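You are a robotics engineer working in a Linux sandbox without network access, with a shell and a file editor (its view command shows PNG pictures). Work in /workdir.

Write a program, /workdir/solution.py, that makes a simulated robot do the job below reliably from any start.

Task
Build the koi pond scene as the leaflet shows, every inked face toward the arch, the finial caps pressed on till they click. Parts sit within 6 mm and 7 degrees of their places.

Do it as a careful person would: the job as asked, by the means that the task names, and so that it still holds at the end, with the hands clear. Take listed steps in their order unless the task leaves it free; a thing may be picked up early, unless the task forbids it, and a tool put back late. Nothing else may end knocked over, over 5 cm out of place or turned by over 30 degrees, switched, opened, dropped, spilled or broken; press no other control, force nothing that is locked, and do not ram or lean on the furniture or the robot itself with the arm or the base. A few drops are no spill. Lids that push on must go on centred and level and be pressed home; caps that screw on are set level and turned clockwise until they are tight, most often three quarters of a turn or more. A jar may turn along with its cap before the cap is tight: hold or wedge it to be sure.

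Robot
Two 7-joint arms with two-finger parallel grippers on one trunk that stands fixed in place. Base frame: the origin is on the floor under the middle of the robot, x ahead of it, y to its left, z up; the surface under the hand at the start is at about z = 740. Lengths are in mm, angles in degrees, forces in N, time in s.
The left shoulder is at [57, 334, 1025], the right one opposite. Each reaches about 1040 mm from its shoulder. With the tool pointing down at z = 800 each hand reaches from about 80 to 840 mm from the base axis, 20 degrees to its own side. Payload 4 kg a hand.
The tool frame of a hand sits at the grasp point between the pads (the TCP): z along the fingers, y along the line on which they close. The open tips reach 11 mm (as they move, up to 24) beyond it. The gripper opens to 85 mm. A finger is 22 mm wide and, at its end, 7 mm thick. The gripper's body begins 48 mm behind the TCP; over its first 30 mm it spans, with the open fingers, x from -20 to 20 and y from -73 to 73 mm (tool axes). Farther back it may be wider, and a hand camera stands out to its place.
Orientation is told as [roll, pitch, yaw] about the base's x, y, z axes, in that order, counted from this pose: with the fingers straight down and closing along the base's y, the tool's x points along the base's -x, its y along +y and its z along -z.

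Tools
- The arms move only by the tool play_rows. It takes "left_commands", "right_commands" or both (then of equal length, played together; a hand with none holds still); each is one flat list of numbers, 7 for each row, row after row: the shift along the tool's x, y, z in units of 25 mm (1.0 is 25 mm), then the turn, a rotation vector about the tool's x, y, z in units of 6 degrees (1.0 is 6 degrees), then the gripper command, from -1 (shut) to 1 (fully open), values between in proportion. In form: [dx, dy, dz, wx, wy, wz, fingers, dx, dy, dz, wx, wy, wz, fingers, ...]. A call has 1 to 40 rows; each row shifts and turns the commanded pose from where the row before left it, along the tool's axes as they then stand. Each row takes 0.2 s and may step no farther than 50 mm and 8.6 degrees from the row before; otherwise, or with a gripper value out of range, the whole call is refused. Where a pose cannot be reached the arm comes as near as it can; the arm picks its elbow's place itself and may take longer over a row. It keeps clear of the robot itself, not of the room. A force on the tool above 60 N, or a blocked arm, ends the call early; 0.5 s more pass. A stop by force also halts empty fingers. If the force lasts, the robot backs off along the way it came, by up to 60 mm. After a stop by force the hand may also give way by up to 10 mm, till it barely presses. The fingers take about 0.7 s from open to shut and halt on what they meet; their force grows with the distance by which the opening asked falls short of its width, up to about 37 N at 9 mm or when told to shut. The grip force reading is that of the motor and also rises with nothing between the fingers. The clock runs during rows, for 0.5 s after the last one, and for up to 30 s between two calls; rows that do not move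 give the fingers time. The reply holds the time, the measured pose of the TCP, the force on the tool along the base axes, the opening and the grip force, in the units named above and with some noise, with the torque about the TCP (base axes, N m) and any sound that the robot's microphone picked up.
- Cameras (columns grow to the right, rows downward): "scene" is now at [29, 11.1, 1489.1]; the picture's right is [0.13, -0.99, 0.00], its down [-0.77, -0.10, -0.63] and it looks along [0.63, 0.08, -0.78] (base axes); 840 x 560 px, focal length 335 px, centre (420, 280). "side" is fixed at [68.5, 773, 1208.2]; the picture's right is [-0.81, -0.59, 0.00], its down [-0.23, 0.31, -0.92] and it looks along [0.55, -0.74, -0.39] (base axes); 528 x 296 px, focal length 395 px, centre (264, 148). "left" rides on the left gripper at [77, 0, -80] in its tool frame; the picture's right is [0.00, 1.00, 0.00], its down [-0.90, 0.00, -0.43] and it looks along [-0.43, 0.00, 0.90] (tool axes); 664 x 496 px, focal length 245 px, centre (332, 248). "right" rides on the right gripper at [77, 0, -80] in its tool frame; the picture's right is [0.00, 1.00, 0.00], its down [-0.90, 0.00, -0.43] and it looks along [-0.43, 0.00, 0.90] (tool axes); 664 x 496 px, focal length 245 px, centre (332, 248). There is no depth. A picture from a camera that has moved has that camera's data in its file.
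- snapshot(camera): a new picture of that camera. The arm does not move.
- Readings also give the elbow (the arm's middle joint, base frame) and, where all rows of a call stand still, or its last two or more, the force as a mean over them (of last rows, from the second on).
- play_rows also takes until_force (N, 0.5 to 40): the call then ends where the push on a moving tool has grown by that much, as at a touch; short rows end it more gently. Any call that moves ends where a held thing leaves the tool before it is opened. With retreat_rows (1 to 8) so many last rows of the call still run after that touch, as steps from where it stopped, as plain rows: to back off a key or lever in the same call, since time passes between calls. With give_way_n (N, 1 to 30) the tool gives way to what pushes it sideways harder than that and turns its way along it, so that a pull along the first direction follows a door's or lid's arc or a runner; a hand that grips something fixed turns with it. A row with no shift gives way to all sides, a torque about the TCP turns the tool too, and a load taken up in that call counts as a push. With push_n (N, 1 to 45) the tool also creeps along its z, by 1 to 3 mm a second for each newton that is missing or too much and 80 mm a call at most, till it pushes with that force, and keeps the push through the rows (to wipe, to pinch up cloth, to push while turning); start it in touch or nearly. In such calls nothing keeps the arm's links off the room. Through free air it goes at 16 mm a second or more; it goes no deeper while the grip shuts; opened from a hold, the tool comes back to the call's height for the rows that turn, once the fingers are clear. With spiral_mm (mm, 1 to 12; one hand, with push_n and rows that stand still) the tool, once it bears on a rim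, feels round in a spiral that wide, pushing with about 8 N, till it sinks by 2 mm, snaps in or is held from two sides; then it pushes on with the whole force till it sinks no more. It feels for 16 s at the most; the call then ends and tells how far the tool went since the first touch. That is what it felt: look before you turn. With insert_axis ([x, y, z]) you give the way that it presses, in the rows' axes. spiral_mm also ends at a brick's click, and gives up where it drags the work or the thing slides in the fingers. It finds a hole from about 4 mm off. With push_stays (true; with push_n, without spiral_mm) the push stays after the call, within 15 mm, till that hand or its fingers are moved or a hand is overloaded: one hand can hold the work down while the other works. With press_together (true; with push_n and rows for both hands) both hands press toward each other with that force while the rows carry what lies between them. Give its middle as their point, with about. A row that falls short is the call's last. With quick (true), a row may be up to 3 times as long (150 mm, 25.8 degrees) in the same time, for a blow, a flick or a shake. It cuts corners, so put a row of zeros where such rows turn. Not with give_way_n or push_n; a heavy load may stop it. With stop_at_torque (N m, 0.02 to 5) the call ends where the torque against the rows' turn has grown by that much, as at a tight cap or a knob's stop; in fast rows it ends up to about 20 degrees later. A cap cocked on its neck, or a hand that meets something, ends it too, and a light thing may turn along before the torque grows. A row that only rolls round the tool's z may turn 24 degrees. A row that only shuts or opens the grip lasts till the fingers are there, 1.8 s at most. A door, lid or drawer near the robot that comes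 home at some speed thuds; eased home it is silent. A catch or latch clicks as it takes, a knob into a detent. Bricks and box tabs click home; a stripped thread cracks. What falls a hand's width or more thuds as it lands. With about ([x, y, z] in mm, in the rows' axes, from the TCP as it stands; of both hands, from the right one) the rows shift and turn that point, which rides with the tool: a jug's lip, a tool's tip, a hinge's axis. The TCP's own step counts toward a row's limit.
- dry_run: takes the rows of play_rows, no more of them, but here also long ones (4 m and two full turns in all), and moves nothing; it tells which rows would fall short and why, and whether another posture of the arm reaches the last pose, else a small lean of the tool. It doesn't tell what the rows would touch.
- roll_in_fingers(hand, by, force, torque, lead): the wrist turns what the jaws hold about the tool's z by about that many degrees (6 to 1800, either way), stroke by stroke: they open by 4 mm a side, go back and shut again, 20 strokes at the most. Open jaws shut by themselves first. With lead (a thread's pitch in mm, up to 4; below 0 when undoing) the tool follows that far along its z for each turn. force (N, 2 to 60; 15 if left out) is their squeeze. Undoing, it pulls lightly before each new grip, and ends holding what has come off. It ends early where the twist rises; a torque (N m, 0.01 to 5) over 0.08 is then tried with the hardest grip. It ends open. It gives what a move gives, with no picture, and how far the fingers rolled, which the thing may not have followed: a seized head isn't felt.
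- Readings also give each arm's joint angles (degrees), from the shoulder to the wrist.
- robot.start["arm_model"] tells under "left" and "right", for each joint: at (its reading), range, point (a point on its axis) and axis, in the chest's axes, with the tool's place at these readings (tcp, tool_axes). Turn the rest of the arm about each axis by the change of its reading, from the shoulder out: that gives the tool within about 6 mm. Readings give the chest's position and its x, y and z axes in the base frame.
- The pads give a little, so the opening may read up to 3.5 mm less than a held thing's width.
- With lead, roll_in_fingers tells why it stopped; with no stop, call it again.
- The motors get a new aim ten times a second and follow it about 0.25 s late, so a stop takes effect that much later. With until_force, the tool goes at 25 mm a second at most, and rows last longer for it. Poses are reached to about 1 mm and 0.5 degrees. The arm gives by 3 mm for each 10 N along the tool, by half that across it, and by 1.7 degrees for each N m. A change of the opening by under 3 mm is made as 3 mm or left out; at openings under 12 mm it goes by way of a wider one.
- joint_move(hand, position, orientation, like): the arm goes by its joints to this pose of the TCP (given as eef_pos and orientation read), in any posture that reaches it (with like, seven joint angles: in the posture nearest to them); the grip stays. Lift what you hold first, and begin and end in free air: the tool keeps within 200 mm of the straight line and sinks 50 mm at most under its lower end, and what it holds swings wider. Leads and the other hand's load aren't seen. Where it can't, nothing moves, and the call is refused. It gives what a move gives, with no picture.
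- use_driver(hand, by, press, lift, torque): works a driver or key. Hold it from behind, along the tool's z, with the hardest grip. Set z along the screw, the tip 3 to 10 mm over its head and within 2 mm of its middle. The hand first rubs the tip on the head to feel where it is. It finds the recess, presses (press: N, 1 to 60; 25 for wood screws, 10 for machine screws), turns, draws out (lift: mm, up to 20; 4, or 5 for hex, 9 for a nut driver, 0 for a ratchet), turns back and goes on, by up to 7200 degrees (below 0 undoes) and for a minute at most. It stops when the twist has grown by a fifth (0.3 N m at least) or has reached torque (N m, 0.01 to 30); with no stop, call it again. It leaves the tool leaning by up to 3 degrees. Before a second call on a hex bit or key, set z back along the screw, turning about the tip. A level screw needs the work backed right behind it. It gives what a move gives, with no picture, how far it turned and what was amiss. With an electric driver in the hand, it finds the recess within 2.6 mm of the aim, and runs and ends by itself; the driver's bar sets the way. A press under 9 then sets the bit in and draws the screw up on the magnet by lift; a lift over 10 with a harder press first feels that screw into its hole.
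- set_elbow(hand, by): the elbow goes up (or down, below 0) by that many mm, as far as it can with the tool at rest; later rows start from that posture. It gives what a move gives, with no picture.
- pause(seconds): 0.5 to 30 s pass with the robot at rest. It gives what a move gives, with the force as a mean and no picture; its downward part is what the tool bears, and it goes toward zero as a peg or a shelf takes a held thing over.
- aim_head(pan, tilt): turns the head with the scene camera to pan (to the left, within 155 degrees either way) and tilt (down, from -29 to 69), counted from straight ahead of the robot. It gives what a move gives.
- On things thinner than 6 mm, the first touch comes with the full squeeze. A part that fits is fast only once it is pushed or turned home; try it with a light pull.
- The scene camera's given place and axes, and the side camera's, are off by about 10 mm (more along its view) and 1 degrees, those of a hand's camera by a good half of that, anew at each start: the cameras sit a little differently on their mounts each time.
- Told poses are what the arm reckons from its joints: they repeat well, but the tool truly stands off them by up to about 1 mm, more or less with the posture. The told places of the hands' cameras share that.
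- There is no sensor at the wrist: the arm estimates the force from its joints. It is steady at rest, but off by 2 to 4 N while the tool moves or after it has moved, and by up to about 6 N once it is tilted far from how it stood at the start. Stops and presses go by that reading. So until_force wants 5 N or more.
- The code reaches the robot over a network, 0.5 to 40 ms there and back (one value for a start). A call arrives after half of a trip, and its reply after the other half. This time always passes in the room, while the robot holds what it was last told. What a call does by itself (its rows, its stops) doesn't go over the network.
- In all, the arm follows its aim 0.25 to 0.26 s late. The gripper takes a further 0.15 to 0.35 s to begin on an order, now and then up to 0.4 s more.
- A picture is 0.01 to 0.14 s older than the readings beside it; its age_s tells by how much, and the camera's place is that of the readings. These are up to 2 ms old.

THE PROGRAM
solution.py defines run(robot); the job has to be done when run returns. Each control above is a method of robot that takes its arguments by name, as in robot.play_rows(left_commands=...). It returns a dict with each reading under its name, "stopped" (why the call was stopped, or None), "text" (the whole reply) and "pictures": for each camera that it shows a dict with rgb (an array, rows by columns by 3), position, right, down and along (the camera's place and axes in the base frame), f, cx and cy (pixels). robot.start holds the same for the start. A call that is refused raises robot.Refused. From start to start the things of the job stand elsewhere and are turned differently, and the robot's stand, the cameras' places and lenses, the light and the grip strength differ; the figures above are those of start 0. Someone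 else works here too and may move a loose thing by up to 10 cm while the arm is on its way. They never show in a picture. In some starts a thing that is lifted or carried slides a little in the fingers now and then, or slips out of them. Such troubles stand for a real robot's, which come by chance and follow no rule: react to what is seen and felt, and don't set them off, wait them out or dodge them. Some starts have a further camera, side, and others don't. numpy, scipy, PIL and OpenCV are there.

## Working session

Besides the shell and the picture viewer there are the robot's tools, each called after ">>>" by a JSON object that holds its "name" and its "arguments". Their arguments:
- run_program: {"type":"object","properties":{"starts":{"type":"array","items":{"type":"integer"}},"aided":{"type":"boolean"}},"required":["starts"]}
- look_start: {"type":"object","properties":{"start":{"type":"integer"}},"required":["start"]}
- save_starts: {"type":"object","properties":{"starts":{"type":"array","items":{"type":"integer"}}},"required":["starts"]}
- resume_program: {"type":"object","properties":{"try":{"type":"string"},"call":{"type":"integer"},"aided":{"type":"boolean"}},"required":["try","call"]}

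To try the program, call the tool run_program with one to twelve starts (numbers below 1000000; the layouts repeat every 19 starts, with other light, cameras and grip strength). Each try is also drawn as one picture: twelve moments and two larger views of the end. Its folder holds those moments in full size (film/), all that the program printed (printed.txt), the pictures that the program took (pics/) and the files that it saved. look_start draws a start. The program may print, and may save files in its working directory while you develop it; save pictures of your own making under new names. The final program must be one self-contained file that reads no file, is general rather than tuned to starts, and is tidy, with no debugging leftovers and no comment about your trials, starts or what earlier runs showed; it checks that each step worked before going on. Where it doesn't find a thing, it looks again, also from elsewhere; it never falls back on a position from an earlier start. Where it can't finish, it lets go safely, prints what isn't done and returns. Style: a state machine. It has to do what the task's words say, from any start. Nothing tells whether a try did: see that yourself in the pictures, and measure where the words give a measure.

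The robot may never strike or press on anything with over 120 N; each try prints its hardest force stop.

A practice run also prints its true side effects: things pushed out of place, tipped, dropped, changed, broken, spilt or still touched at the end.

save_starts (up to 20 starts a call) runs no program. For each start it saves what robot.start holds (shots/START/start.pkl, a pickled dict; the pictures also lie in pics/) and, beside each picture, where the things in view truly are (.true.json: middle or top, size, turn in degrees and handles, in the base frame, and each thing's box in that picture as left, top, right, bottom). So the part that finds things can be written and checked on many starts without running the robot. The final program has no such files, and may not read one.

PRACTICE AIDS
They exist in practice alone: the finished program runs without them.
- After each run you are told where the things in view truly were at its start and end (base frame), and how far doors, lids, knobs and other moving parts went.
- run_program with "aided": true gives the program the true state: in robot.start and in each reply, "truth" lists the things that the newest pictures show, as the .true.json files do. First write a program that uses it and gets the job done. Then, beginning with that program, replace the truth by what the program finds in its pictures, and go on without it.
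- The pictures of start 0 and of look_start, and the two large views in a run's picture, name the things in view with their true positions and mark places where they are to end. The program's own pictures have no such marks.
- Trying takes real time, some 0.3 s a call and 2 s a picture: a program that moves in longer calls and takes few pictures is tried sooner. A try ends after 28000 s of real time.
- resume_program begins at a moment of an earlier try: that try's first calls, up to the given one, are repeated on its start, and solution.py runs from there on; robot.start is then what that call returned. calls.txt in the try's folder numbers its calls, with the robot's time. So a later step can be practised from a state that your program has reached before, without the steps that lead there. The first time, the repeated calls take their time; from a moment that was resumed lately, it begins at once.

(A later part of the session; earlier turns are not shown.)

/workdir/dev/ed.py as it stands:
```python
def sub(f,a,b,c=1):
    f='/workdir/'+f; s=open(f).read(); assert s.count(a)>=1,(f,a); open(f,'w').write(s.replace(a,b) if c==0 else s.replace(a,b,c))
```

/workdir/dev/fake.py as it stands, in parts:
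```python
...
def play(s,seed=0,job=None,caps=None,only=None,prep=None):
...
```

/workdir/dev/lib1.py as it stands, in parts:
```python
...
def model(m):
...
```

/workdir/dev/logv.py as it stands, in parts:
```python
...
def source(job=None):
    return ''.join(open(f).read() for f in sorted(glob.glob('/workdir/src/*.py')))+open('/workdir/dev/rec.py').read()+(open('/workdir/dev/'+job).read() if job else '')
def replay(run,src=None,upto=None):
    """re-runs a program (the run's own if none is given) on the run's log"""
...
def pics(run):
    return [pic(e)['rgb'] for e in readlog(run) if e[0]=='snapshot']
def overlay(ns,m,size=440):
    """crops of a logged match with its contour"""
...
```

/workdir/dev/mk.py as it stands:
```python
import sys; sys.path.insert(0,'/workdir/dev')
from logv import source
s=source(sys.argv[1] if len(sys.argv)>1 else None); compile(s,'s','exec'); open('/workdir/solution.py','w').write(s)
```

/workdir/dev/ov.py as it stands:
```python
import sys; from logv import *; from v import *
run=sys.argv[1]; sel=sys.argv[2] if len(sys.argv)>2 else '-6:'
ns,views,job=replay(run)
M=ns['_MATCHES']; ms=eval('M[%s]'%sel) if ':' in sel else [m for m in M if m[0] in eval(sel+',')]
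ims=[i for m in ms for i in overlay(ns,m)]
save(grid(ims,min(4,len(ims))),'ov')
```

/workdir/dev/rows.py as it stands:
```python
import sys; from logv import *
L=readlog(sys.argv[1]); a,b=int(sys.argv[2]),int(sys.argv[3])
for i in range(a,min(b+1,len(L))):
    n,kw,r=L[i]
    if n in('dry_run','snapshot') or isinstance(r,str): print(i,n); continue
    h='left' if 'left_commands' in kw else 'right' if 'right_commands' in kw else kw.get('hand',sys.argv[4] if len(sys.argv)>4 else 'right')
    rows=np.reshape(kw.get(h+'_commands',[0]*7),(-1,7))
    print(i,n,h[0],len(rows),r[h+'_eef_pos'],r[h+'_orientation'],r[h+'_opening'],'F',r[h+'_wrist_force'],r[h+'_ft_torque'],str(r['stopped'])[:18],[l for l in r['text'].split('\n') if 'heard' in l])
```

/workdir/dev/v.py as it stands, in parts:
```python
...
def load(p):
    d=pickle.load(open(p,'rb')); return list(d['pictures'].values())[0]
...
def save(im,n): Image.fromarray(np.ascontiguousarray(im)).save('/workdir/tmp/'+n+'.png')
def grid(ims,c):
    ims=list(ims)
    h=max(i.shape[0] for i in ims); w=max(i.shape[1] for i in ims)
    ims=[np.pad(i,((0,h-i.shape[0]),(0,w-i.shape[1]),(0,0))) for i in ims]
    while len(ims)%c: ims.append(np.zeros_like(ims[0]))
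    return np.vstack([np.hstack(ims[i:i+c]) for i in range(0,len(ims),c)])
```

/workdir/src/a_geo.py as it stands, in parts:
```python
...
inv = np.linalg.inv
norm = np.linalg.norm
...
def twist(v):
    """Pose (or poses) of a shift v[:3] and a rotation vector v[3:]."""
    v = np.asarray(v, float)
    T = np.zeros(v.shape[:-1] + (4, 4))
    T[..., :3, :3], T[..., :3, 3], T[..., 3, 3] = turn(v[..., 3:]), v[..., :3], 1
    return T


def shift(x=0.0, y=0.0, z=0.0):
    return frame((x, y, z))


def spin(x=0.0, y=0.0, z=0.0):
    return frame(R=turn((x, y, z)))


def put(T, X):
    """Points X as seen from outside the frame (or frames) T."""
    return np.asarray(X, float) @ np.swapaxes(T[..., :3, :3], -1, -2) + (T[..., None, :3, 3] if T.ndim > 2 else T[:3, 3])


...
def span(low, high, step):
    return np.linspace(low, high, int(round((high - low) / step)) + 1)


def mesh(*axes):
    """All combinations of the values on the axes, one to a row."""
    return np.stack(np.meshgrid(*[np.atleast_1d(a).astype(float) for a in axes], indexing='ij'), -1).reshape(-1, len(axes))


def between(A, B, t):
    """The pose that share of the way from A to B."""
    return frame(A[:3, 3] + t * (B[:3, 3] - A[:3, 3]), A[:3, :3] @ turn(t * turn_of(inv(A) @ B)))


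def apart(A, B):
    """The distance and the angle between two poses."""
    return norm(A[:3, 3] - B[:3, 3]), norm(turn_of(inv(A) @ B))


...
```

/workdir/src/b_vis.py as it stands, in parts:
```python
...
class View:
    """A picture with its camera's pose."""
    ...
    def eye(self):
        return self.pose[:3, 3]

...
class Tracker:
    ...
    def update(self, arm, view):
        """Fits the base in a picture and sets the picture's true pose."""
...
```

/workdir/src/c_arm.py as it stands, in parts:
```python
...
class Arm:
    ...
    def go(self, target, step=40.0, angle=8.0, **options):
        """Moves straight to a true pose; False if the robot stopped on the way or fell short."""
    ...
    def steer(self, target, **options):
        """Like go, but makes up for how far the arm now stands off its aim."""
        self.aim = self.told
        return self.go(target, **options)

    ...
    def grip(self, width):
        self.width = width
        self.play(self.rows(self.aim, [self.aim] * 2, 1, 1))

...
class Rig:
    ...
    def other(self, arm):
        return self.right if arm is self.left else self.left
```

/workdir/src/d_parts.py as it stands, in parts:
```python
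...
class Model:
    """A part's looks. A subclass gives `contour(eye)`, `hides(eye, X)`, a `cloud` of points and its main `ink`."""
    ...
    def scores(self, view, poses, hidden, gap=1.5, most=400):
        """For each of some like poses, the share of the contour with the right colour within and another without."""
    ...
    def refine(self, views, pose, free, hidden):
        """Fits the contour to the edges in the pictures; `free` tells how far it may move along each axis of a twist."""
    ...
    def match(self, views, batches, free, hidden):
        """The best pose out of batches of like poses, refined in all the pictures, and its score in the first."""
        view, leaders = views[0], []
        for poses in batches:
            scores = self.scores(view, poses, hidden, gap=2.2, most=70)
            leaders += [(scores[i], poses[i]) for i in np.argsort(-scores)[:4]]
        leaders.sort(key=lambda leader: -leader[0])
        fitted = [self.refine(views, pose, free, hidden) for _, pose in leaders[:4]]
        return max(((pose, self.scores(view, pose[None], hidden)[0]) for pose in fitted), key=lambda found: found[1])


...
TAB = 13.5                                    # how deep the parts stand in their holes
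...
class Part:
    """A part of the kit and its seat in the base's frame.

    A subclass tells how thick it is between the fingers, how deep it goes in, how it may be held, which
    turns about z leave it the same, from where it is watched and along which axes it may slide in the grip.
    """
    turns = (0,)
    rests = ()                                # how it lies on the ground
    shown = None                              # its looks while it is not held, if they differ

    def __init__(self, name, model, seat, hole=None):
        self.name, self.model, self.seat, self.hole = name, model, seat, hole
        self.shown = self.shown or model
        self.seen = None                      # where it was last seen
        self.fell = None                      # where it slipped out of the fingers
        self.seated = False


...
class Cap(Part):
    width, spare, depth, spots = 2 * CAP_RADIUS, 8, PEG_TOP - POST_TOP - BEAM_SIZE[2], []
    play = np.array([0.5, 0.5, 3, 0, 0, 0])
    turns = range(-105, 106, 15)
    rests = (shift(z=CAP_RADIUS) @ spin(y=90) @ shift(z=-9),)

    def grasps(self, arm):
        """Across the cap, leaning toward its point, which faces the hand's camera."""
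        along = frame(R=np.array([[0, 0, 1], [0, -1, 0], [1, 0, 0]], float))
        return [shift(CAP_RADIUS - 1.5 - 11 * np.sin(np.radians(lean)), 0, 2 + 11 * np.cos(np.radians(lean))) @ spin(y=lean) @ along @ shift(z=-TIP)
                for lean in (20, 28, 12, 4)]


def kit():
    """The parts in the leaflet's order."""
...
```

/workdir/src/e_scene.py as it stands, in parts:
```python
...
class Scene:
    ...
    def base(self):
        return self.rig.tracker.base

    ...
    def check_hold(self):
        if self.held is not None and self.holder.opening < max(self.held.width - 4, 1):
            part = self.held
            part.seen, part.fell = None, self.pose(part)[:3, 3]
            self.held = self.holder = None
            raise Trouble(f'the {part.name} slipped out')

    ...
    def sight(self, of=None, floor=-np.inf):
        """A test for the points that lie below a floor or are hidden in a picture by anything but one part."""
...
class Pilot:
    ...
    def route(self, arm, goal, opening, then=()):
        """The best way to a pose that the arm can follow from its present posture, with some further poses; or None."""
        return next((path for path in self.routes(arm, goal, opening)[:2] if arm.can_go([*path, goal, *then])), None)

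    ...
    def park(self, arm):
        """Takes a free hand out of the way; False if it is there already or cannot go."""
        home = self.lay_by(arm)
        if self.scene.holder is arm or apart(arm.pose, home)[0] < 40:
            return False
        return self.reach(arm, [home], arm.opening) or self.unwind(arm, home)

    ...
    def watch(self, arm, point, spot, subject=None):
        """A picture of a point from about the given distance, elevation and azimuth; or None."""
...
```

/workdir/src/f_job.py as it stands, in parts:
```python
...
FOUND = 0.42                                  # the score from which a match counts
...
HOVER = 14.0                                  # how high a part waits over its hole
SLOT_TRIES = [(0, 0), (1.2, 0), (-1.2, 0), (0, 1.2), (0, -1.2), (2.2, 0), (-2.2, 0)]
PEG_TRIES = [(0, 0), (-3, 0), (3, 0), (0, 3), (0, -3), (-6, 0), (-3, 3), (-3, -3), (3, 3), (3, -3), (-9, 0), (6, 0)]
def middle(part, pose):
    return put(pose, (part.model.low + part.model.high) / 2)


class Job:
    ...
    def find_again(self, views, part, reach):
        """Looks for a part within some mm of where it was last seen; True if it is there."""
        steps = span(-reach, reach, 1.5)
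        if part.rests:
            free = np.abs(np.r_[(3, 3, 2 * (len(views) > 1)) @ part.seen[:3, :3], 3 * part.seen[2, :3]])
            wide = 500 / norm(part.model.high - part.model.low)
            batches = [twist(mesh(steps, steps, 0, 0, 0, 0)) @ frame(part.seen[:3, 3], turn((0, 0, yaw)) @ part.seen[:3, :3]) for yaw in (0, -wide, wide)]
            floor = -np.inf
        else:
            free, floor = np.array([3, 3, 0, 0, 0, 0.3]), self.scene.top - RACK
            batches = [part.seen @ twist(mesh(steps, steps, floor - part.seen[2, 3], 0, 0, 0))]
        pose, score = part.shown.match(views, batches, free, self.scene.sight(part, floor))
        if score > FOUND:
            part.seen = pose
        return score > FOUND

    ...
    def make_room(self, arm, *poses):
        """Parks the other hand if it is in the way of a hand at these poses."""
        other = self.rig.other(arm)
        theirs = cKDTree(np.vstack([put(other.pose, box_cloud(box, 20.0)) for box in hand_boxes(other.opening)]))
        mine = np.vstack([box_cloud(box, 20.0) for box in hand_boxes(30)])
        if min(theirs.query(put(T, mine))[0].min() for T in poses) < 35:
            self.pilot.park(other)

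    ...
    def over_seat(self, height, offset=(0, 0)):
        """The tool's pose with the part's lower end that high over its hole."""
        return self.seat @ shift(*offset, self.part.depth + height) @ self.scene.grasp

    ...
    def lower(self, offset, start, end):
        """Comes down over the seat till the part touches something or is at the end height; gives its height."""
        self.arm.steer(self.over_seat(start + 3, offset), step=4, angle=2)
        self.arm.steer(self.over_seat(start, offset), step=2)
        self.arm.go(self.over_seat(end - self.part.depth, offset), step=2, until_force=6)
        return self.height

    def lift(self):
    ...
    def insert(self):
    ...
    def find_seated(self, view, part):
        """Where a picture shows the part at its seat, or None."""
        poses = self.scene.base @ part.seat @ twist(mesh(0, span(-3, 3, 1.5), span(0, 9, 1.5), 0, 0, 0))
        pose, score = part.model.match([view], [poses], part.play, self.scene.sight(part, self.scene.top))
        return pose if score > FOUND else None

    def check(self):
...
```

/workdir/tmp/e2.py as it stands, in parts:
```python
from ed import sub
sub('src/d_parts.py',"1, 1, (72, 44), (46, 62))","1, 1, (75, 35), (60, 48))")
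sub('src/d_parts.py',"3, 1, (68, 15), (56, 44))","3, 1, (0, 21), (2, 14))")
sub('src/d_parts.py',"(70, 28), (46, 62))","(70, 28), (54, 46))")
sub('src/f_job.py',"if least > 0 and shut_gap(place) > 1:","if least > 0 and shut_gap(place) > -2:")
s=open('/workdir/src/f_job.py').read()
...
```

```bash
cd /workdir/dev; python rows.py 016_start1 815 895 | grep -v "dry_run\|snapshot\|pause"; python ov.py 016_start1 125,126
```

```text
816 play_rows r 4 [427.3, -206.0, 798.3] [0.2, -20.1, 139.5] 27.3 F [-1.2, -0.6, 0.6] [0.3, -0.04, 0.0] None []
817 play_rows r 5 [428.4, -207.2, 777.0] [-0.1, -19.9, 139.6] 27.3 F [-3.4, -0.1, -0.2] [0.34, -0.36, -0.05] None []
818 play_rows r 2 [428.8, -207.2, 777.4] [-0.2, -19.8, 139.6] 19.5 F [-2.6, -0.8, -0.1] [0.38, -0.27, -0.1] None []
819 play_rows r 4 [429.1, -207.4, 799.9] [-0.2, -19.8, 139.6] 19.5 F [-2.5, -0.2, -1.8] [0.24, -0.13, -0.25] None []
821 play_rows r 7 [428.3, -208.3, 980.3] [-0.2, -19.8, 139.6] 19.5 F [-0.3, 0.1, -1.5] [0.23, 0.19, -0.02] None []
822 play_rows r 19 [492.8, 130.9, 980.6] [0.3, 70.2, -89.7] 19.5 F [-2.6, -1.1, -0.6] [0.36, -0.14, -0.45] None []
823 play_rows r 4 [493.0, 131.3, 943.6] [0.1, 70.2, -90.0] 19.5 F [-3.4, 0.2, -0.5] [0.3, -0.1, -0.44] None []
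826 play_rows r 1 [492.7, 131.2, 941.2] [0.0, 70.2, -90.0] 19.5 F [-2.0, -1.3, -1.4] [0.46, -0.06, -0.2] None []
827 play_rows r 2 [493.3, 132.4, 940.1] [0.4, 69.7, -89.8] 19.5 F [-1.0, -2.6, 2.1] [0.54, -0.06, -0.18] None []
828 play_rows r 10 [494.1, 131.9, 940.2] [0.7, 70.2, -89.5] 19.5 F [-2.9, -2.1, 0.5] [0.53, -0.13, -0.38] stopped in row 4 ( []
829 play_rows r 1 [493.8, 131.7, 942.1] [0.9, 69.6, -89.3] 19.5 F [-2.6, -1.0, 1.1] [0.18, -0.1, -0.46] None []
830 play_rows r 1 [493.4, 128.5, 942.2] [-1.0, 70.1, -90.6] 19.5 F [-1.5, 0.5, -0.7] [0.25, -0.03, -0.27] None []
831 play_rows r 2 [493.0, 128.7, 940.2] [1.0, 70.2, -89.2] 19.5 F [-0.9, -0.7, 0.5] [0.5, -0.01, -0.14] None []
832 play_rows r 11 [493.3, 129.2, 940.2] [0.8, 70.1, -89.4] 19.5 F [-3.6, -1.0, 2.4] [0.23, -0.09, -0.52] stopped in row 4 ( []
833 play_rows r 1 [492.3, 129.0, 941.9] [0.8, 70.0, -89.4] 19.5 F [-2.7, 0.0, -0.2] [0.28, -0.08, -0.46] None []
834 play_rows r 2 [493.9, 134.2, 941.8] [-0.6, 70.0, -90.7] 19.5 F [-2.8, -2.3, -0.6] [0.42, -0.25, -0.4] None []
835 play_rows r 2 [492.8, 135.2, 939.6] [0.4, 70.1, -89.8] 19.5 F [-1.2, -0.4, 0.2] [0.31, -0.08, -0.19] None []
836 play_rows r 10 [492.8, 135.9, 931.6] [0.8, 70.1, -89.4] 19.5 F [-2.6, -0.5, 0.7] [0.44, -0.16, -0.34] stopped in row 7 ( []
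837 play_rows r 17 [493.8, 135.7, 923.7] [1.0, 70.5, -89.0] 20.1 F [-0.6, 0.7, 2.6] [0.39, 0.03, -0.08] stopped in row 17  []
838 play_rows r 22 [494.3, 137.4, 921.5] [1.9, 69.9, -88.2] 19.5 F [-0.6, 0.4, 0.9] [0.42, -0.09, -0.07] stopped in row 18  []
839 play_rows r 27 [497.0, 141.0, 919.5] [3.4, 68.7, -86.9] 19.5 F [-1.7, -1.3, 3.3] [-0.09, -0.17, -0.17] stopped in row 21  []
840 play_rows r 6 [496.7, 141.1, 943.2] [3.7, 69.0, -86.6] 19.5 F [-2.0, -1.4, 0.3] [0.24, -0.13, -0.5] None []
842 play_rows r 2 [496.6, 140.8, 957.7] [3.5, 69.3, -86.8] 19.5 F [-2.1, -0.6, -2.9] [0.6, -0.08, -0.47] None []
843 play_rows r 2 [493.5, 131.3, 957.2] [-0.2, 70.2, -90.0] 19.5 F [-3.0, -1.2, 0.9] [0.15, -0.12, -0.51] None []
844 play_rows r 2 [492.9, 131.7, 941.8] [0.2, 70.2, -89.7] 19.5 F [-3.8, -2.0, 0.5] [0.22, -0.2, -0.42] None []
847 play_rows r 1 [493.0, 131.6, 942.1] [0.2, 70.2, -89.7] 19.5 F [-3.7, -1.9, 0.8] [0.19, -0.2, -0.4] None []
848 play_rows r 2 [493.9, 131.1, 938.6] [0.1, 69.8, -90.2] 19.5 F [-0.6, -1.6, -0.2] [0.3, -0.07, -0.2] None []
849 play_rows r 10 [493.8, 131.6, 928.2] [0.1, 69.8, -90.2] 19.5 F [-0.9, -1.1, -0.4] [0.38, -0.07, -0.12] stopped in row 9 ( []
850 play_rows r 4 [493.7, 131.4, 942.6] [0.1, 69.8, -90.2] 19.5 F [-2.5, -1.8, 0.7] [0.3, -0.15, -0.61] None []
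851 play_rows r 1 [492.5, 128.0, 941.0] [0.1, 69.8, -89.7] 19.5 F [-1.6, 0.2, -1.6] [0.41, -0.06, -0.35] None []
852 play_rows r 2 [493.8, 128.2, 939.5] [0.0, 70.3, -90.3] 19.5 F [-2.6, -0.6, 0.6] [0.19, -0.07, -0.48] None []
853 play_rows r 11 [493.8, 129.2, 928.1] [0.0, 70.4, -90.3] 19.5 F [-1.5, -2.5, 3.0] [0.19, -0.08, -0.27] stopped in row 11  []
854 play_rows r 4 [493.4, 128.6, 942.2] [0.1, 70.3, -90.2] 19.5 F [-0.3, -2.0, -0.1] [0.29, -0.06, -0.31] None []
855 play_rows r 2 [493.2, 135.2, 941.7] [0.1, 69.8, -89.7] 19.5 F [-1.6, -3.2, 1.7] [0.22, -0.26, -0.31] None []
856 play_rows r 2 [493.5, 134.7, 938.9] [0.1, 69.8, -89.7] 19.5 F [-1.2, -2.8, 2.2] [0.11, -0.22, -0.16] None []
857 play_rows r 11 [493.8, 134.2, 921.1] [0.2, 69.7, -89.6] 19.5 F [-2.7, 0.5, 3.4] [0.19, -0.12, -0.45] None []
858 play_rows r 17 [495.4, 136.2, 919.7] [0.6, 69.0, -89.8] 19.5 F [-1.8, 0.2, 0.2] [0.33, -0.14, -0.32] stopped in row 14  []
859 play_rows r 22 [496.6, 136.8, 919.5] [1.4, 68.8, -89.1] 19.5 F [-2.4, 0.3, 1.9] [0.08, -0.08, -0.35] stopped in row 17  []
860 play_rows r 27 [498.2, 138.8, 919.3] [1.5, 68.6, -89.1] 19.5 F [-1.9, -2.1, 1.7] [0.45, -0.15, -0.33] stopped in row 20  []
861 play_rows r 6 [497.3, 138.2, 942.8] [1.6, 68.6, -89.0] 19.5 F [-2.6, -1.7, -1.3] [0.4, -0.16, -0.56] None []
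863 play_rows r 2 [497.0, 138.3, 957.2] [1.6, 68.6, -89.0] 19.5 F [-2.0, -1.4, -0.4] [0.35, -0.24, -0.54] None []
864 play_rows r 1 [492.7, 130.8, 957.4] [-0.2, 70.1, -90.1] 19.5 F [-2.3, -1.5, 0.2] [0.29, 0.01, -0.39] None []
865 play_rows r 2 [493.0, 131.1, 941.4] [-0.1, 70.0, -90.1] 19.5 F [-0.6, -2.9, -0.3] [0.32, -0.12, -0.03] None []
868 play_rows r 1 [492.7, 131.3, 941.8] [-0.1, 70.0, -90.1] 19.5 F [-1.4, -1.7, 0.2] [0.24, -0.17, -0.16] None []
869 play_rows r 2 [493.7, 131.3, 938.9] [-0.2, 70.1, -90.1] 19.5 F [-2.6, -0.6, -0.3] [0.29, -0.16, -0.35] None []
870 play_rows r 11 [494.0, 131.8, 927.7] [0.4, 70.1, -89.6] 19.5 F [-1.6, -0.3, 0.9] [0.33, -0.04, -0.27] stopped in row 11  []
871 play_rows r 4 [493.6, 132.0, 942.5] [0.5, 70.0, -89.6] 19.5 F [0.0, -1.6, -1.8] [0.49, 0.07, -0.34] None []
872 play_rows r 1 [493.4, 128.5, 941.5] [0.4, 70.0, -89.7] 19.5 F [-1.4, 0.3, -2.6] [0.52, 0.02, -0.4] None []
873 play_rows r 2 [492.4, 128.3, 938.8] [-0.9, 70.0, -90.9] 19.5 F [-0.9, 0.4, -1.0] [0.36, -0.05, -0.25] None []
874 play_rows r 11 [492.6, 128.4, 927.5] [-1.0, 70.0, -91.0] 19.5 F [-2.1, -1.4, 2.1] [0.16, -0.14, -0.23] stopped in row 9 ( []
875 play_rows r 4 [493.0, 128.1, 942.7] [-0.9, 69.9, -90.9] 19.5 F [-3.7, 0.2, -1.7] [0.43, -0.31, -0.75] None []
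876 play_rows r 2 [492.6, 134.7, 942.6] [0.5, 70.0, -89.6] 19.5 F [-2.0, -1.1, -1.1] [0.47, -0.37, -0.36] None []
877 play_rows r 2 [493.7, 134.5, 938.4] [0.4, 70.0, -89.7] 19.5 F [-0.3, -0.3, -0.5] [0.27, -0.2, -0.01] None []
878 play_rows r 11 [494.3, 134.8, 921.4] [0.5, 69.9, -89.6] 19.5 F [-3.3, -1.0, 1.2] [0.23, -0.16, -0.36] stopped in row 11  []
879 play_rows r 16 [494.2, 134.9, 920.9] [0.9, 69.6, -89.2] 19.5 F [-2.1, 0.0, 2.6] [-0.04, -0.04, -0.4] stopped in row 13  []
880 play_rows r 22 [494.5, 135.2, 920.0] [0.8, 69.2, -89.3] 19.5 F [-2.3, -0.2, 7.1] [-0.4, -0.17, -0.43] stopped in row 16  []
881 play_rows r 27 [494.9, 135.3, 919.6] [0.2, 69.0, -89.5] 19.5 F [-1.8, -1.1, 2.6] [0.03, -0.14, -0.41] stopped in row 12  []
882 play_rows r 6 [493.4, 133.9, 942.4] [0.2, 69.9, -89.5] 19.5 F [-0.3, -1.6, -2.0] [0.53, -0.1, -0.22] None []
884 play_rows r 2 [491.8, 132.8, 956.8] [0.2, 70.8, -89.6] 19.5 F [-2.1, 1.1, -1.2] [0.35, -0.13, -0.27] None []
885 play_rows r 1 [491.8, 130.0, 956.6] [0.2, 70.8, -90.1] 19.5 F [-1.2, 1.5, -1.0] [0.26, -0.01, -0.16] None []
886 play_rows r 2 [492.3, 131.1, 942.1] [0.0, 70.8, -90.2] 19.5 F [-0.6, -1.2, -0.4] [0.3, -0.16, 0.0] None []
889 play_rows r 1 [492.7, 130.8, 941.8] [0.5, 69.9, -89.5] 19.5 F [-1.4, -1.7, 0.1] [0.23, -0.14, -0.21] None []
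890 play_rows r 2 [493.1, 131.9, 938.9] [-1.0, 69.8, -90.9] 19.5 F [-0.8, -0.8, 0.6] [0.1, -0.15, -0.12] None []
891 play_rows r 10 [493.6, 132.1, 926.7] [-0.6, 70.3, -90.6] 19.5 F [-1.7, -1.7, 1.7] [0.2, -0.09, -0.25] stopped in row 9 ( []
892 play_rows r 16 [495.5, 133.3, 925.5] [1.3, 71.5, -89.0] 19.5 F [-1.5, -3.5, -0.2] [0.39, -0.11, -0.39] stopped in row 14  []
893 play_rows r 22 [498.5, 134.2, 921.3] [1.7, 69.9, -89.3] 19.5 F [-2.7, -1.0, 2.5] [-0.06, -0.13, -0.47] stopped in row 19  []
894 play_rows r 27 [499.7, 134.5, 919.3] [1.8, 68.9, -89.4] 19.5 F [-1.7, -0.6, 4.0] [-0.06, 0.04, -0.27] stopped in row 20  []
895 play_rows r 6 [498.4, 134.3, 941.9] [1.5, 69.8, -89.7] 19.5 F [-1.4, -2.0, -0.8] [0.38, -0.15, -0.47] None []
the left post stands too high
the left post stands too high
the right post stands too high
the left cap does not click
the left cap does not click
the left cap does not click
the left cap does not click
```

View /workdir/runs/016_start1/film.png

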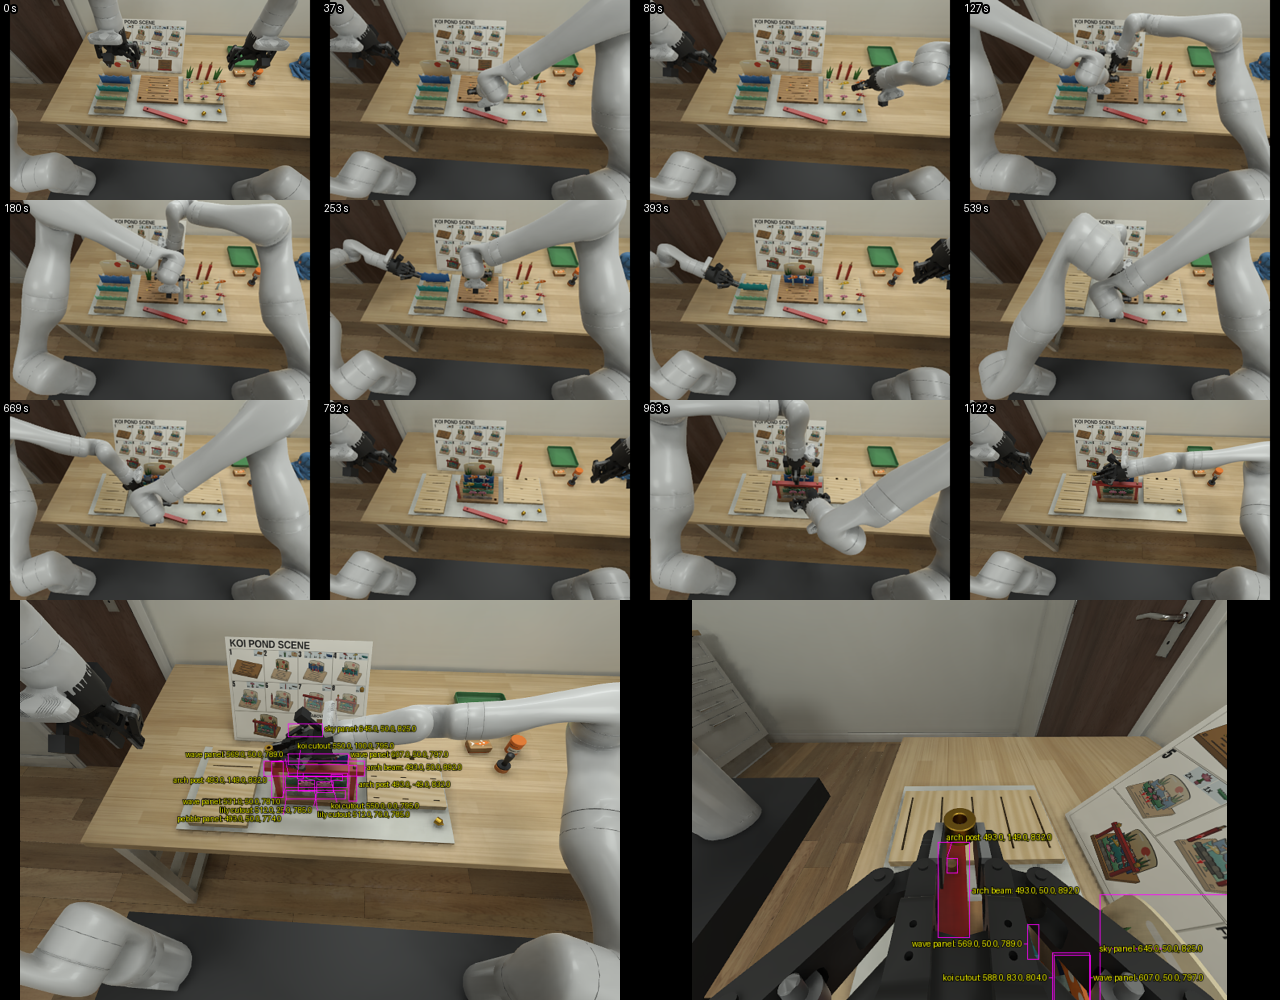

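View /workdir/tmp/ov.png

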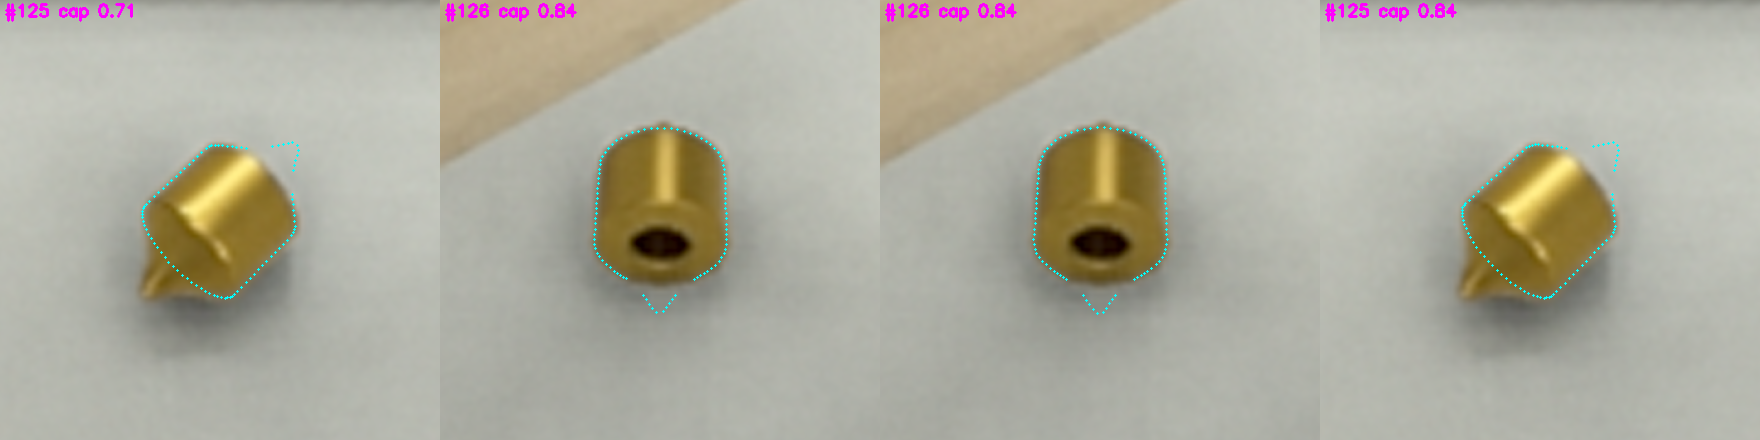

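```bash
cd /workdir/dev; grep "look" ../runs/016_start1/notes.txt | awk '{print $1,$4,$5}' | tr '\n' ';' | cut -c1-1500; python - <<'EOF'
from logv import *; from v import *
P=pics('016_start1')
g=lambda im:(255*(im/255.)**.7).astype(np.uint8)
save(grid([g(P[i-1]) for i in (7,14,49,70,87,100)],3),'a')
EOF
```

```text
8 right #1;12 right #2;16 right #3;20 right #4;24 right #5;28 right #6;32 right #7;36 right #8;40 right #9;44 right #10;48 right #11;54 left #12;58 left #13;62 left #14;66 left #15;70 left #16;74 left #17;78 left #18;84 right #19;88 right #20;92 right #21;96 right #22;109 right #23;113 left #24;118 left #25;122 left #26;129 right #27;142 right #28;147 left #29;153 right #30;155 left #31;161 right #32;163 left #33;169 right #34;171 left #35;176 left #36;180 left #37;185 left #38;201 left #39;206 right #40;211 right #41;215 right #42;223 left #43;237 left #44;241 right #45;246 right #46;250 right #47;254 right #48;269 right #49;274 left #50;280 right #51;282 left #52;288 right #53;290 left #54;295 left #55;299 left #56;307 right #57;319 right #58;324 left #59;329 left #60;333 left #61;337 left #62;352 left #63;357 right #64;362 right #65;366 right #66;370 right #67;386 right #68;391 left #69;396 left #70;400 left #71;407 right #72;420 right #73;424 left #74;429 left #75;433 left #76;443 left #77;459 left #78;466 right #79;471 right #80;475 right #81;479 right #82;494 right #83;499 left #84;504 left #85;508 left #86;516 right #87;530 right #88;534 left #89;539 left #90;543 left #91;547 left #92;562 left #93;567 right #94;572 right #95;576 right #96;581 right #97;598 right #98;604 left #99;611 left #100;618 left #101;633 right #102;638 left #103;645 left #104;652 left #105;667 right #106;672 left #107;679 left #108;686 right #109;699 right #110;703 left #111;710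 left #112;719 rig
```

View /workdir/tmp/a.png

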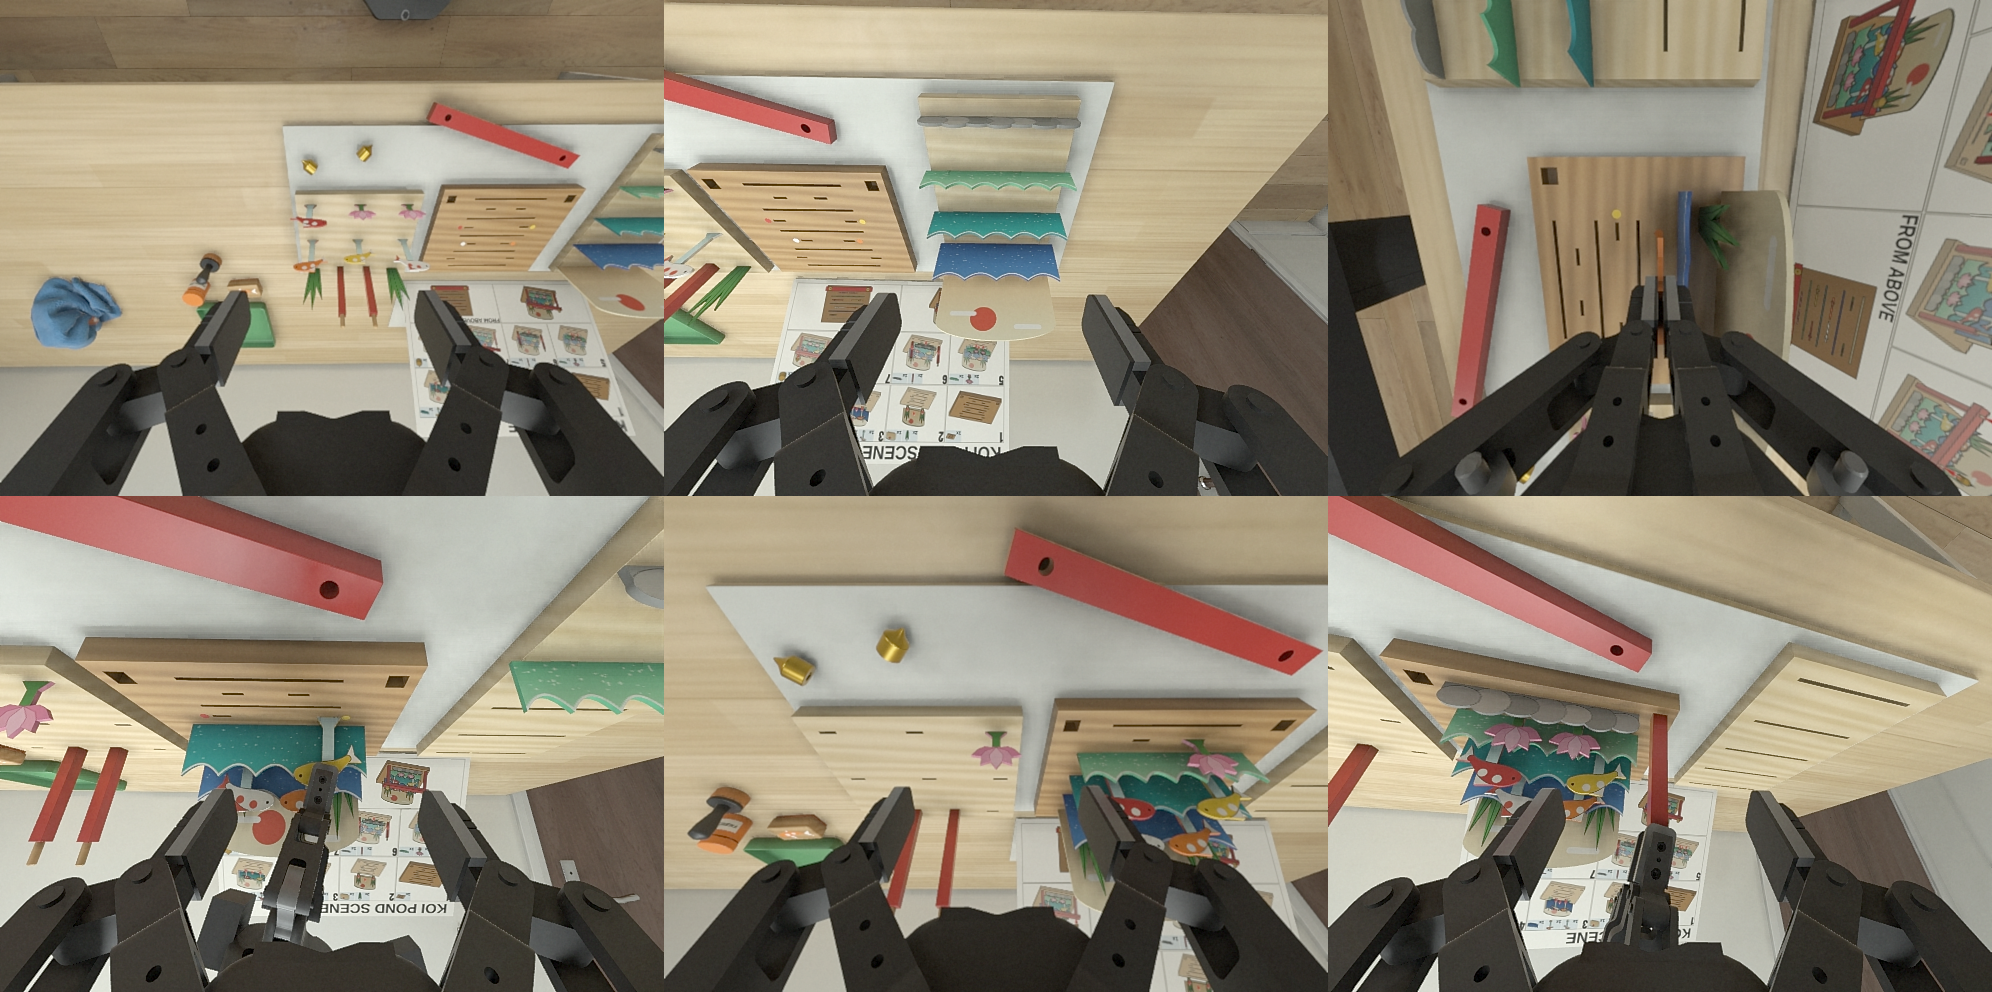

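```bash
cd /workdir; cat > tmp/e3.py <<'EOF'
from ed import sub
sub('src/f_job.py','''        self.arm.steer(self.over_seat(start + 3, offset), step=4, angle=2)
        self.arm.steer(self.over_seat(start, offset), step=2)
        self.arm.go(self.over_seat(end - self.part.depth, offset), step=2, until_force=6)
        return self.height
''','''        arm, depth = self.arm, self.part.depth
        arm.steer(self.over_seat(start + 2, offset), step=4, angle=2)
        for _ in range(4):
            miss = put(self.seat, (*offset, 0)) - put(self.scene.pose(self.part), (0, 0, -TAB if self.part.hole else 0))
            if norm(miss[:2]) < 0.55:
                break
            arm.steer(shift(*0.75 * miss[:2], (depth + start - self.height) / 2) @ arm.pose)
        arm.steer(shift(z=end - self.height) @ arm.pose, step=2, until_force=6)
        self.scene.check_hold()
        return self.height
''')
sub('src/f_job.py','-TAB if self.part.hole else 0','min(self.part.model.low[2], 0)')
sub('src/f_job.py','SLOT_TRIES = [(0, 0), (1.2, 0), (-1.2, 0), (0, 1.2), (0, -1.2), (2.2, 0), (-2.2, 0)]','SLOT_TRIES = [(0, 0), (1.4, 0), (-1.4, 0), (0, 1.4), (0, -1.4), (2.8, 0), (-2.8, 0)]')
sub('src/f_job.py','''        poses = self.scene.base @ part.seat @ twist(mesh(0, span(-3, 3, 1.5), span(0, 9, 1.5), 0, 0, 0))
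        pose, score = part.model.match([view], [poses], part.play, self.scene.sight(part, self.scene.top))
        return pose if score > FOUND else None
''','''        seat, hidden = self.scene.base @ part.seat, self.scene.sight(part, self.scene.top)
        low, high = (part.model.match([view], [seat @ twist(mesh(0, span(-3, 3, 1.5), heights, 0, 0, 0))], part.play, hidden)
                     for heights in (0, span(4, 14, 2)))
        pose, score = high if high[1] > low[1] + 0.15 else low
        return pose if score > FOUND else None
''')
sub('src/f_job.py','''for yaw in (0, -wide, wide)]
            floor = -np.inf''','''for yaw in (0, -wide, wide)]
            batches += [poses @ part.flip for poses in batches if part.flip is not None]
            floor = -np.inf''')
sub('src/d_parts.py','''    shown = None ''','''    flip = None                               # turns it end for end, if that is easily overlooked
    shown = None ''')
sub('src/d_parts.py','''    turns = range(-105, 106, 15)
''','''    turns = range(-105, 106, 15)
    flip = shift(z=15) @ spin(x=180)
''')
sub('src/b_vis.py','import','import') if False else None
sub('src/d_parts.py','''            leaders += [(scores[i], poses[i]) for i in np.argsort(-scores)[:4]]''','''            leaders += [(scores[i] - 0.04 * k, poses[i]) for k, i in enumerate(np.argsort(-scores)[:4])]''')
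EOF
PYTHONPATH=dev python tmp/e3.py; cat > dev/t10.py <<'EOF'
from logv import *; from v import *
import types
_,views,job=replay('016_start1'); ns={}; exec(compile(source(),'sol','exec'),ns); g=types.SimpleNamespace(**ns)
import pickle
D=dict(views=[vars(v) for v in views],base=job.scene.base); pickle.dump(D,open('/workdir/tmp/v016.pkl','wb'))
EOF
cd dev; time python t10.py >/dev/null; cat > t11.py <<'EOF'
from logv import *; from v import *
import types
ns={}; exec(compile(source(),'sol','exec'),ns); g=types.SimpleNamespace(**ns); globals().update({k:ns[k] for k in 'put shift spin inv twist mesh span frame turn turn_of'.split()})
D=pickle.load(open('/workdir/tmp/v016.pkl','rb')); B=D['base']
def V(n):
    v=g.View.__new__(g.View); vars(v).update(D['views'][n-1]); return v
P=g.kit()[-1]; m=P.model; none=lambda v,X:np.zeros(len(X),bool)
T=B@twist([-156.3,-244.2,-10,31.6,85.9,-31.6]); ims=[]
for ns_ in ([117],[125],[126],[87],[125,126]):
  for F in (np.eye(4),P.flip):
    vs=[V(n) for n in ns_]
    pose,sc=g.Model.match.__wrapped__(m,vs,[twist(mesh(span(-3,3,1.5),span(-3,3,1.5),0,0,0,0))@T@F],np.array([1,3,3,3,0,0]),none) if 0 else (m.refine(vs,T@F,np.array([1,3,3,3,0,0]),none),0)
    sc=m.scores(vs[0],pose[None],none)[0]; print(ns_,round(sc,2),(inv(B)@pose)[:3,3].round(1))
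    if F is P.flip: ims+=overlay(ns,(0,m,vs[:1],pose,sc,none,'cap'),360)
save(grid(ims,5),'a')
EOF
python t11.py
```

```text
[117] 0.87 [-155.4 -244.8  -11.9]
[117] 0.86 [-144.7 -254.1  -12. ]
[125] 0.71 [-155.6 -244.1  -10.9]
[125] 0.83 [-144.3 -253.5  -11.3]
[126] 0.83 [-155.6 -244.8   -8.9]
[126] 0.88 [-144.9 -254.    -9. ]
[87] 0.8 [-155.9 -245.   -10.5]
[87] 0.86 [-145.2 -254.4  -10.6]
[125, 126] 0.7 [-156.3 -244.2   -9.8]
[125, 126] 0.82 [-145.4 -253.6   -9.8]
real	1m47.804s
user	1m48.195s
sys	0m1.441s
```

View /workdir/tmp/a.png

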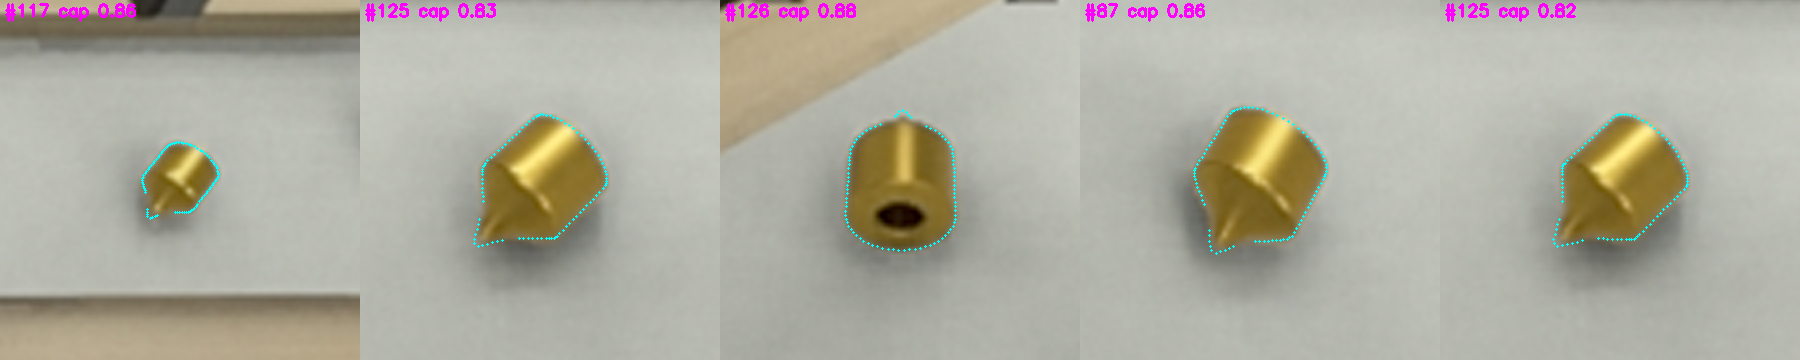

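```bash
cd /workdir; cat > dev/j3.py <<'EOF'
DROP={'left reed':.75,'blue wave':.45,'white koi':.55,'yellow koi':.5,'green wave':.8,'left lily':.35,'pebbles':.3,'left post':.45}
DROP2={'right reed':.3,'sky':.5,'orange koi':.6,'teal wave':.65,'red koi':.8,'right lily':.7,'right post':.8}
def setup(job):
    carry=job.carry; insert=job.insert
    def shots(part,p):
        arm=job.arm; sets=[]
        a=job.rig.right if (inv(job.scene.base)@np.r_[p,1])[1]<40 else job.rig.left
        job.pilot.park(job.rig.other(a))
        for spot in (290,70,0),(290,55,-55),(290,55,55),(280,35,0):
            v=job.pilot.watch(a,np.r_[p[:2],job.scene.top]+(25,0,0),spot)
            if v: sets.append(dict(vars(v)))
        _pk.dump(dict(views=sets,part=part.name,fell=p,base=job.scene.base,parts=[(q.seen,q.seated) for q in job.scene.parts],racks=job.scene.racks),open('drop_%s.pkl'%part.name.replace(' ','_'),'wb'))
        job.failures[part]=9
        return job.choose
    def drop():
        part=job.part; p=middle(part,job.scene.pose(part)); job.arm.grip(part.width+12); job.scene.held=job.scene.holder=part.seen=None
        job.arm.go(shift(z=40)@job.arm.pose,step=15)
        return shots(part,p)
    def c():
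        D=DROP if job.scene.base[0,3]<540 else DROP2
        if job.part.name not in D: return carry()
        job.make_room(job.arm, job.over_seat(12), job.over_seat(80))
        path=job.pilot.route(job.arm,job.over_seat(HOVER),job.arm.opening)
        if path is None: return drop()
        A=job.arm.pose; L=[apart(a,b)[0] for a,b in zip([A]+path,path)]; s=D[job.part.name]*sum(L)
        for T,l in zip(path,L):
            if s<l:
                rows=job.arm.rows(job.arm.aim,[inv(job.arm.error)@between(A,T,s/l)],30,8)
                for r in rows[-2:]: r[6]=-.6
                job.arm.play(rows); job.arm.aim=job.arm.told; return drop()
            job.arm.go(T,step=30); s-=l; A=T
    job.carry=c
    job.insert=lambda: drop() if job.misses>3 else insert()
    rec=job.recover
    def r(t):
        if job.part and job.part.fell is not None and job.failures[job.part]<9: print('NATURAL',t); return shots(job.part,job.part.fell)
        return rec(t)
    job.recover=r
    for p in job.scene.parts[15:]: job.failures[p]=9
EOF
python dev/mk.py j3.py; cd dev; python - <<'EOF'
import fake
fake.play(4,job='j3.py')
EOF
tail -5 ../tmp/f4_0/notes.txt
```

```text
4 0 t 575 real 52 swings 5 noroute 21 | Not done: left reed, blue wave, white koi, yellow koi, green wave, left lily, pebbles, left post, beam, left cap, right cap | 
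 602  567.1 CHECK right post  real 51
 604  568.1   look left #87 100 100 [515.   0. 769.   0.] err [0. 0. 0.] q [ 66  35 -13 104  58  51  61]
 604  568.1     match post 1 0.80 [-76.  -99.    0.8   0.   -0.   -0. ]
 604  568.1     match post 1 0.80 [-76.  -99.    0.8   0.   -0.   -0. ]
 604  568.1 FINISH   real 51
```

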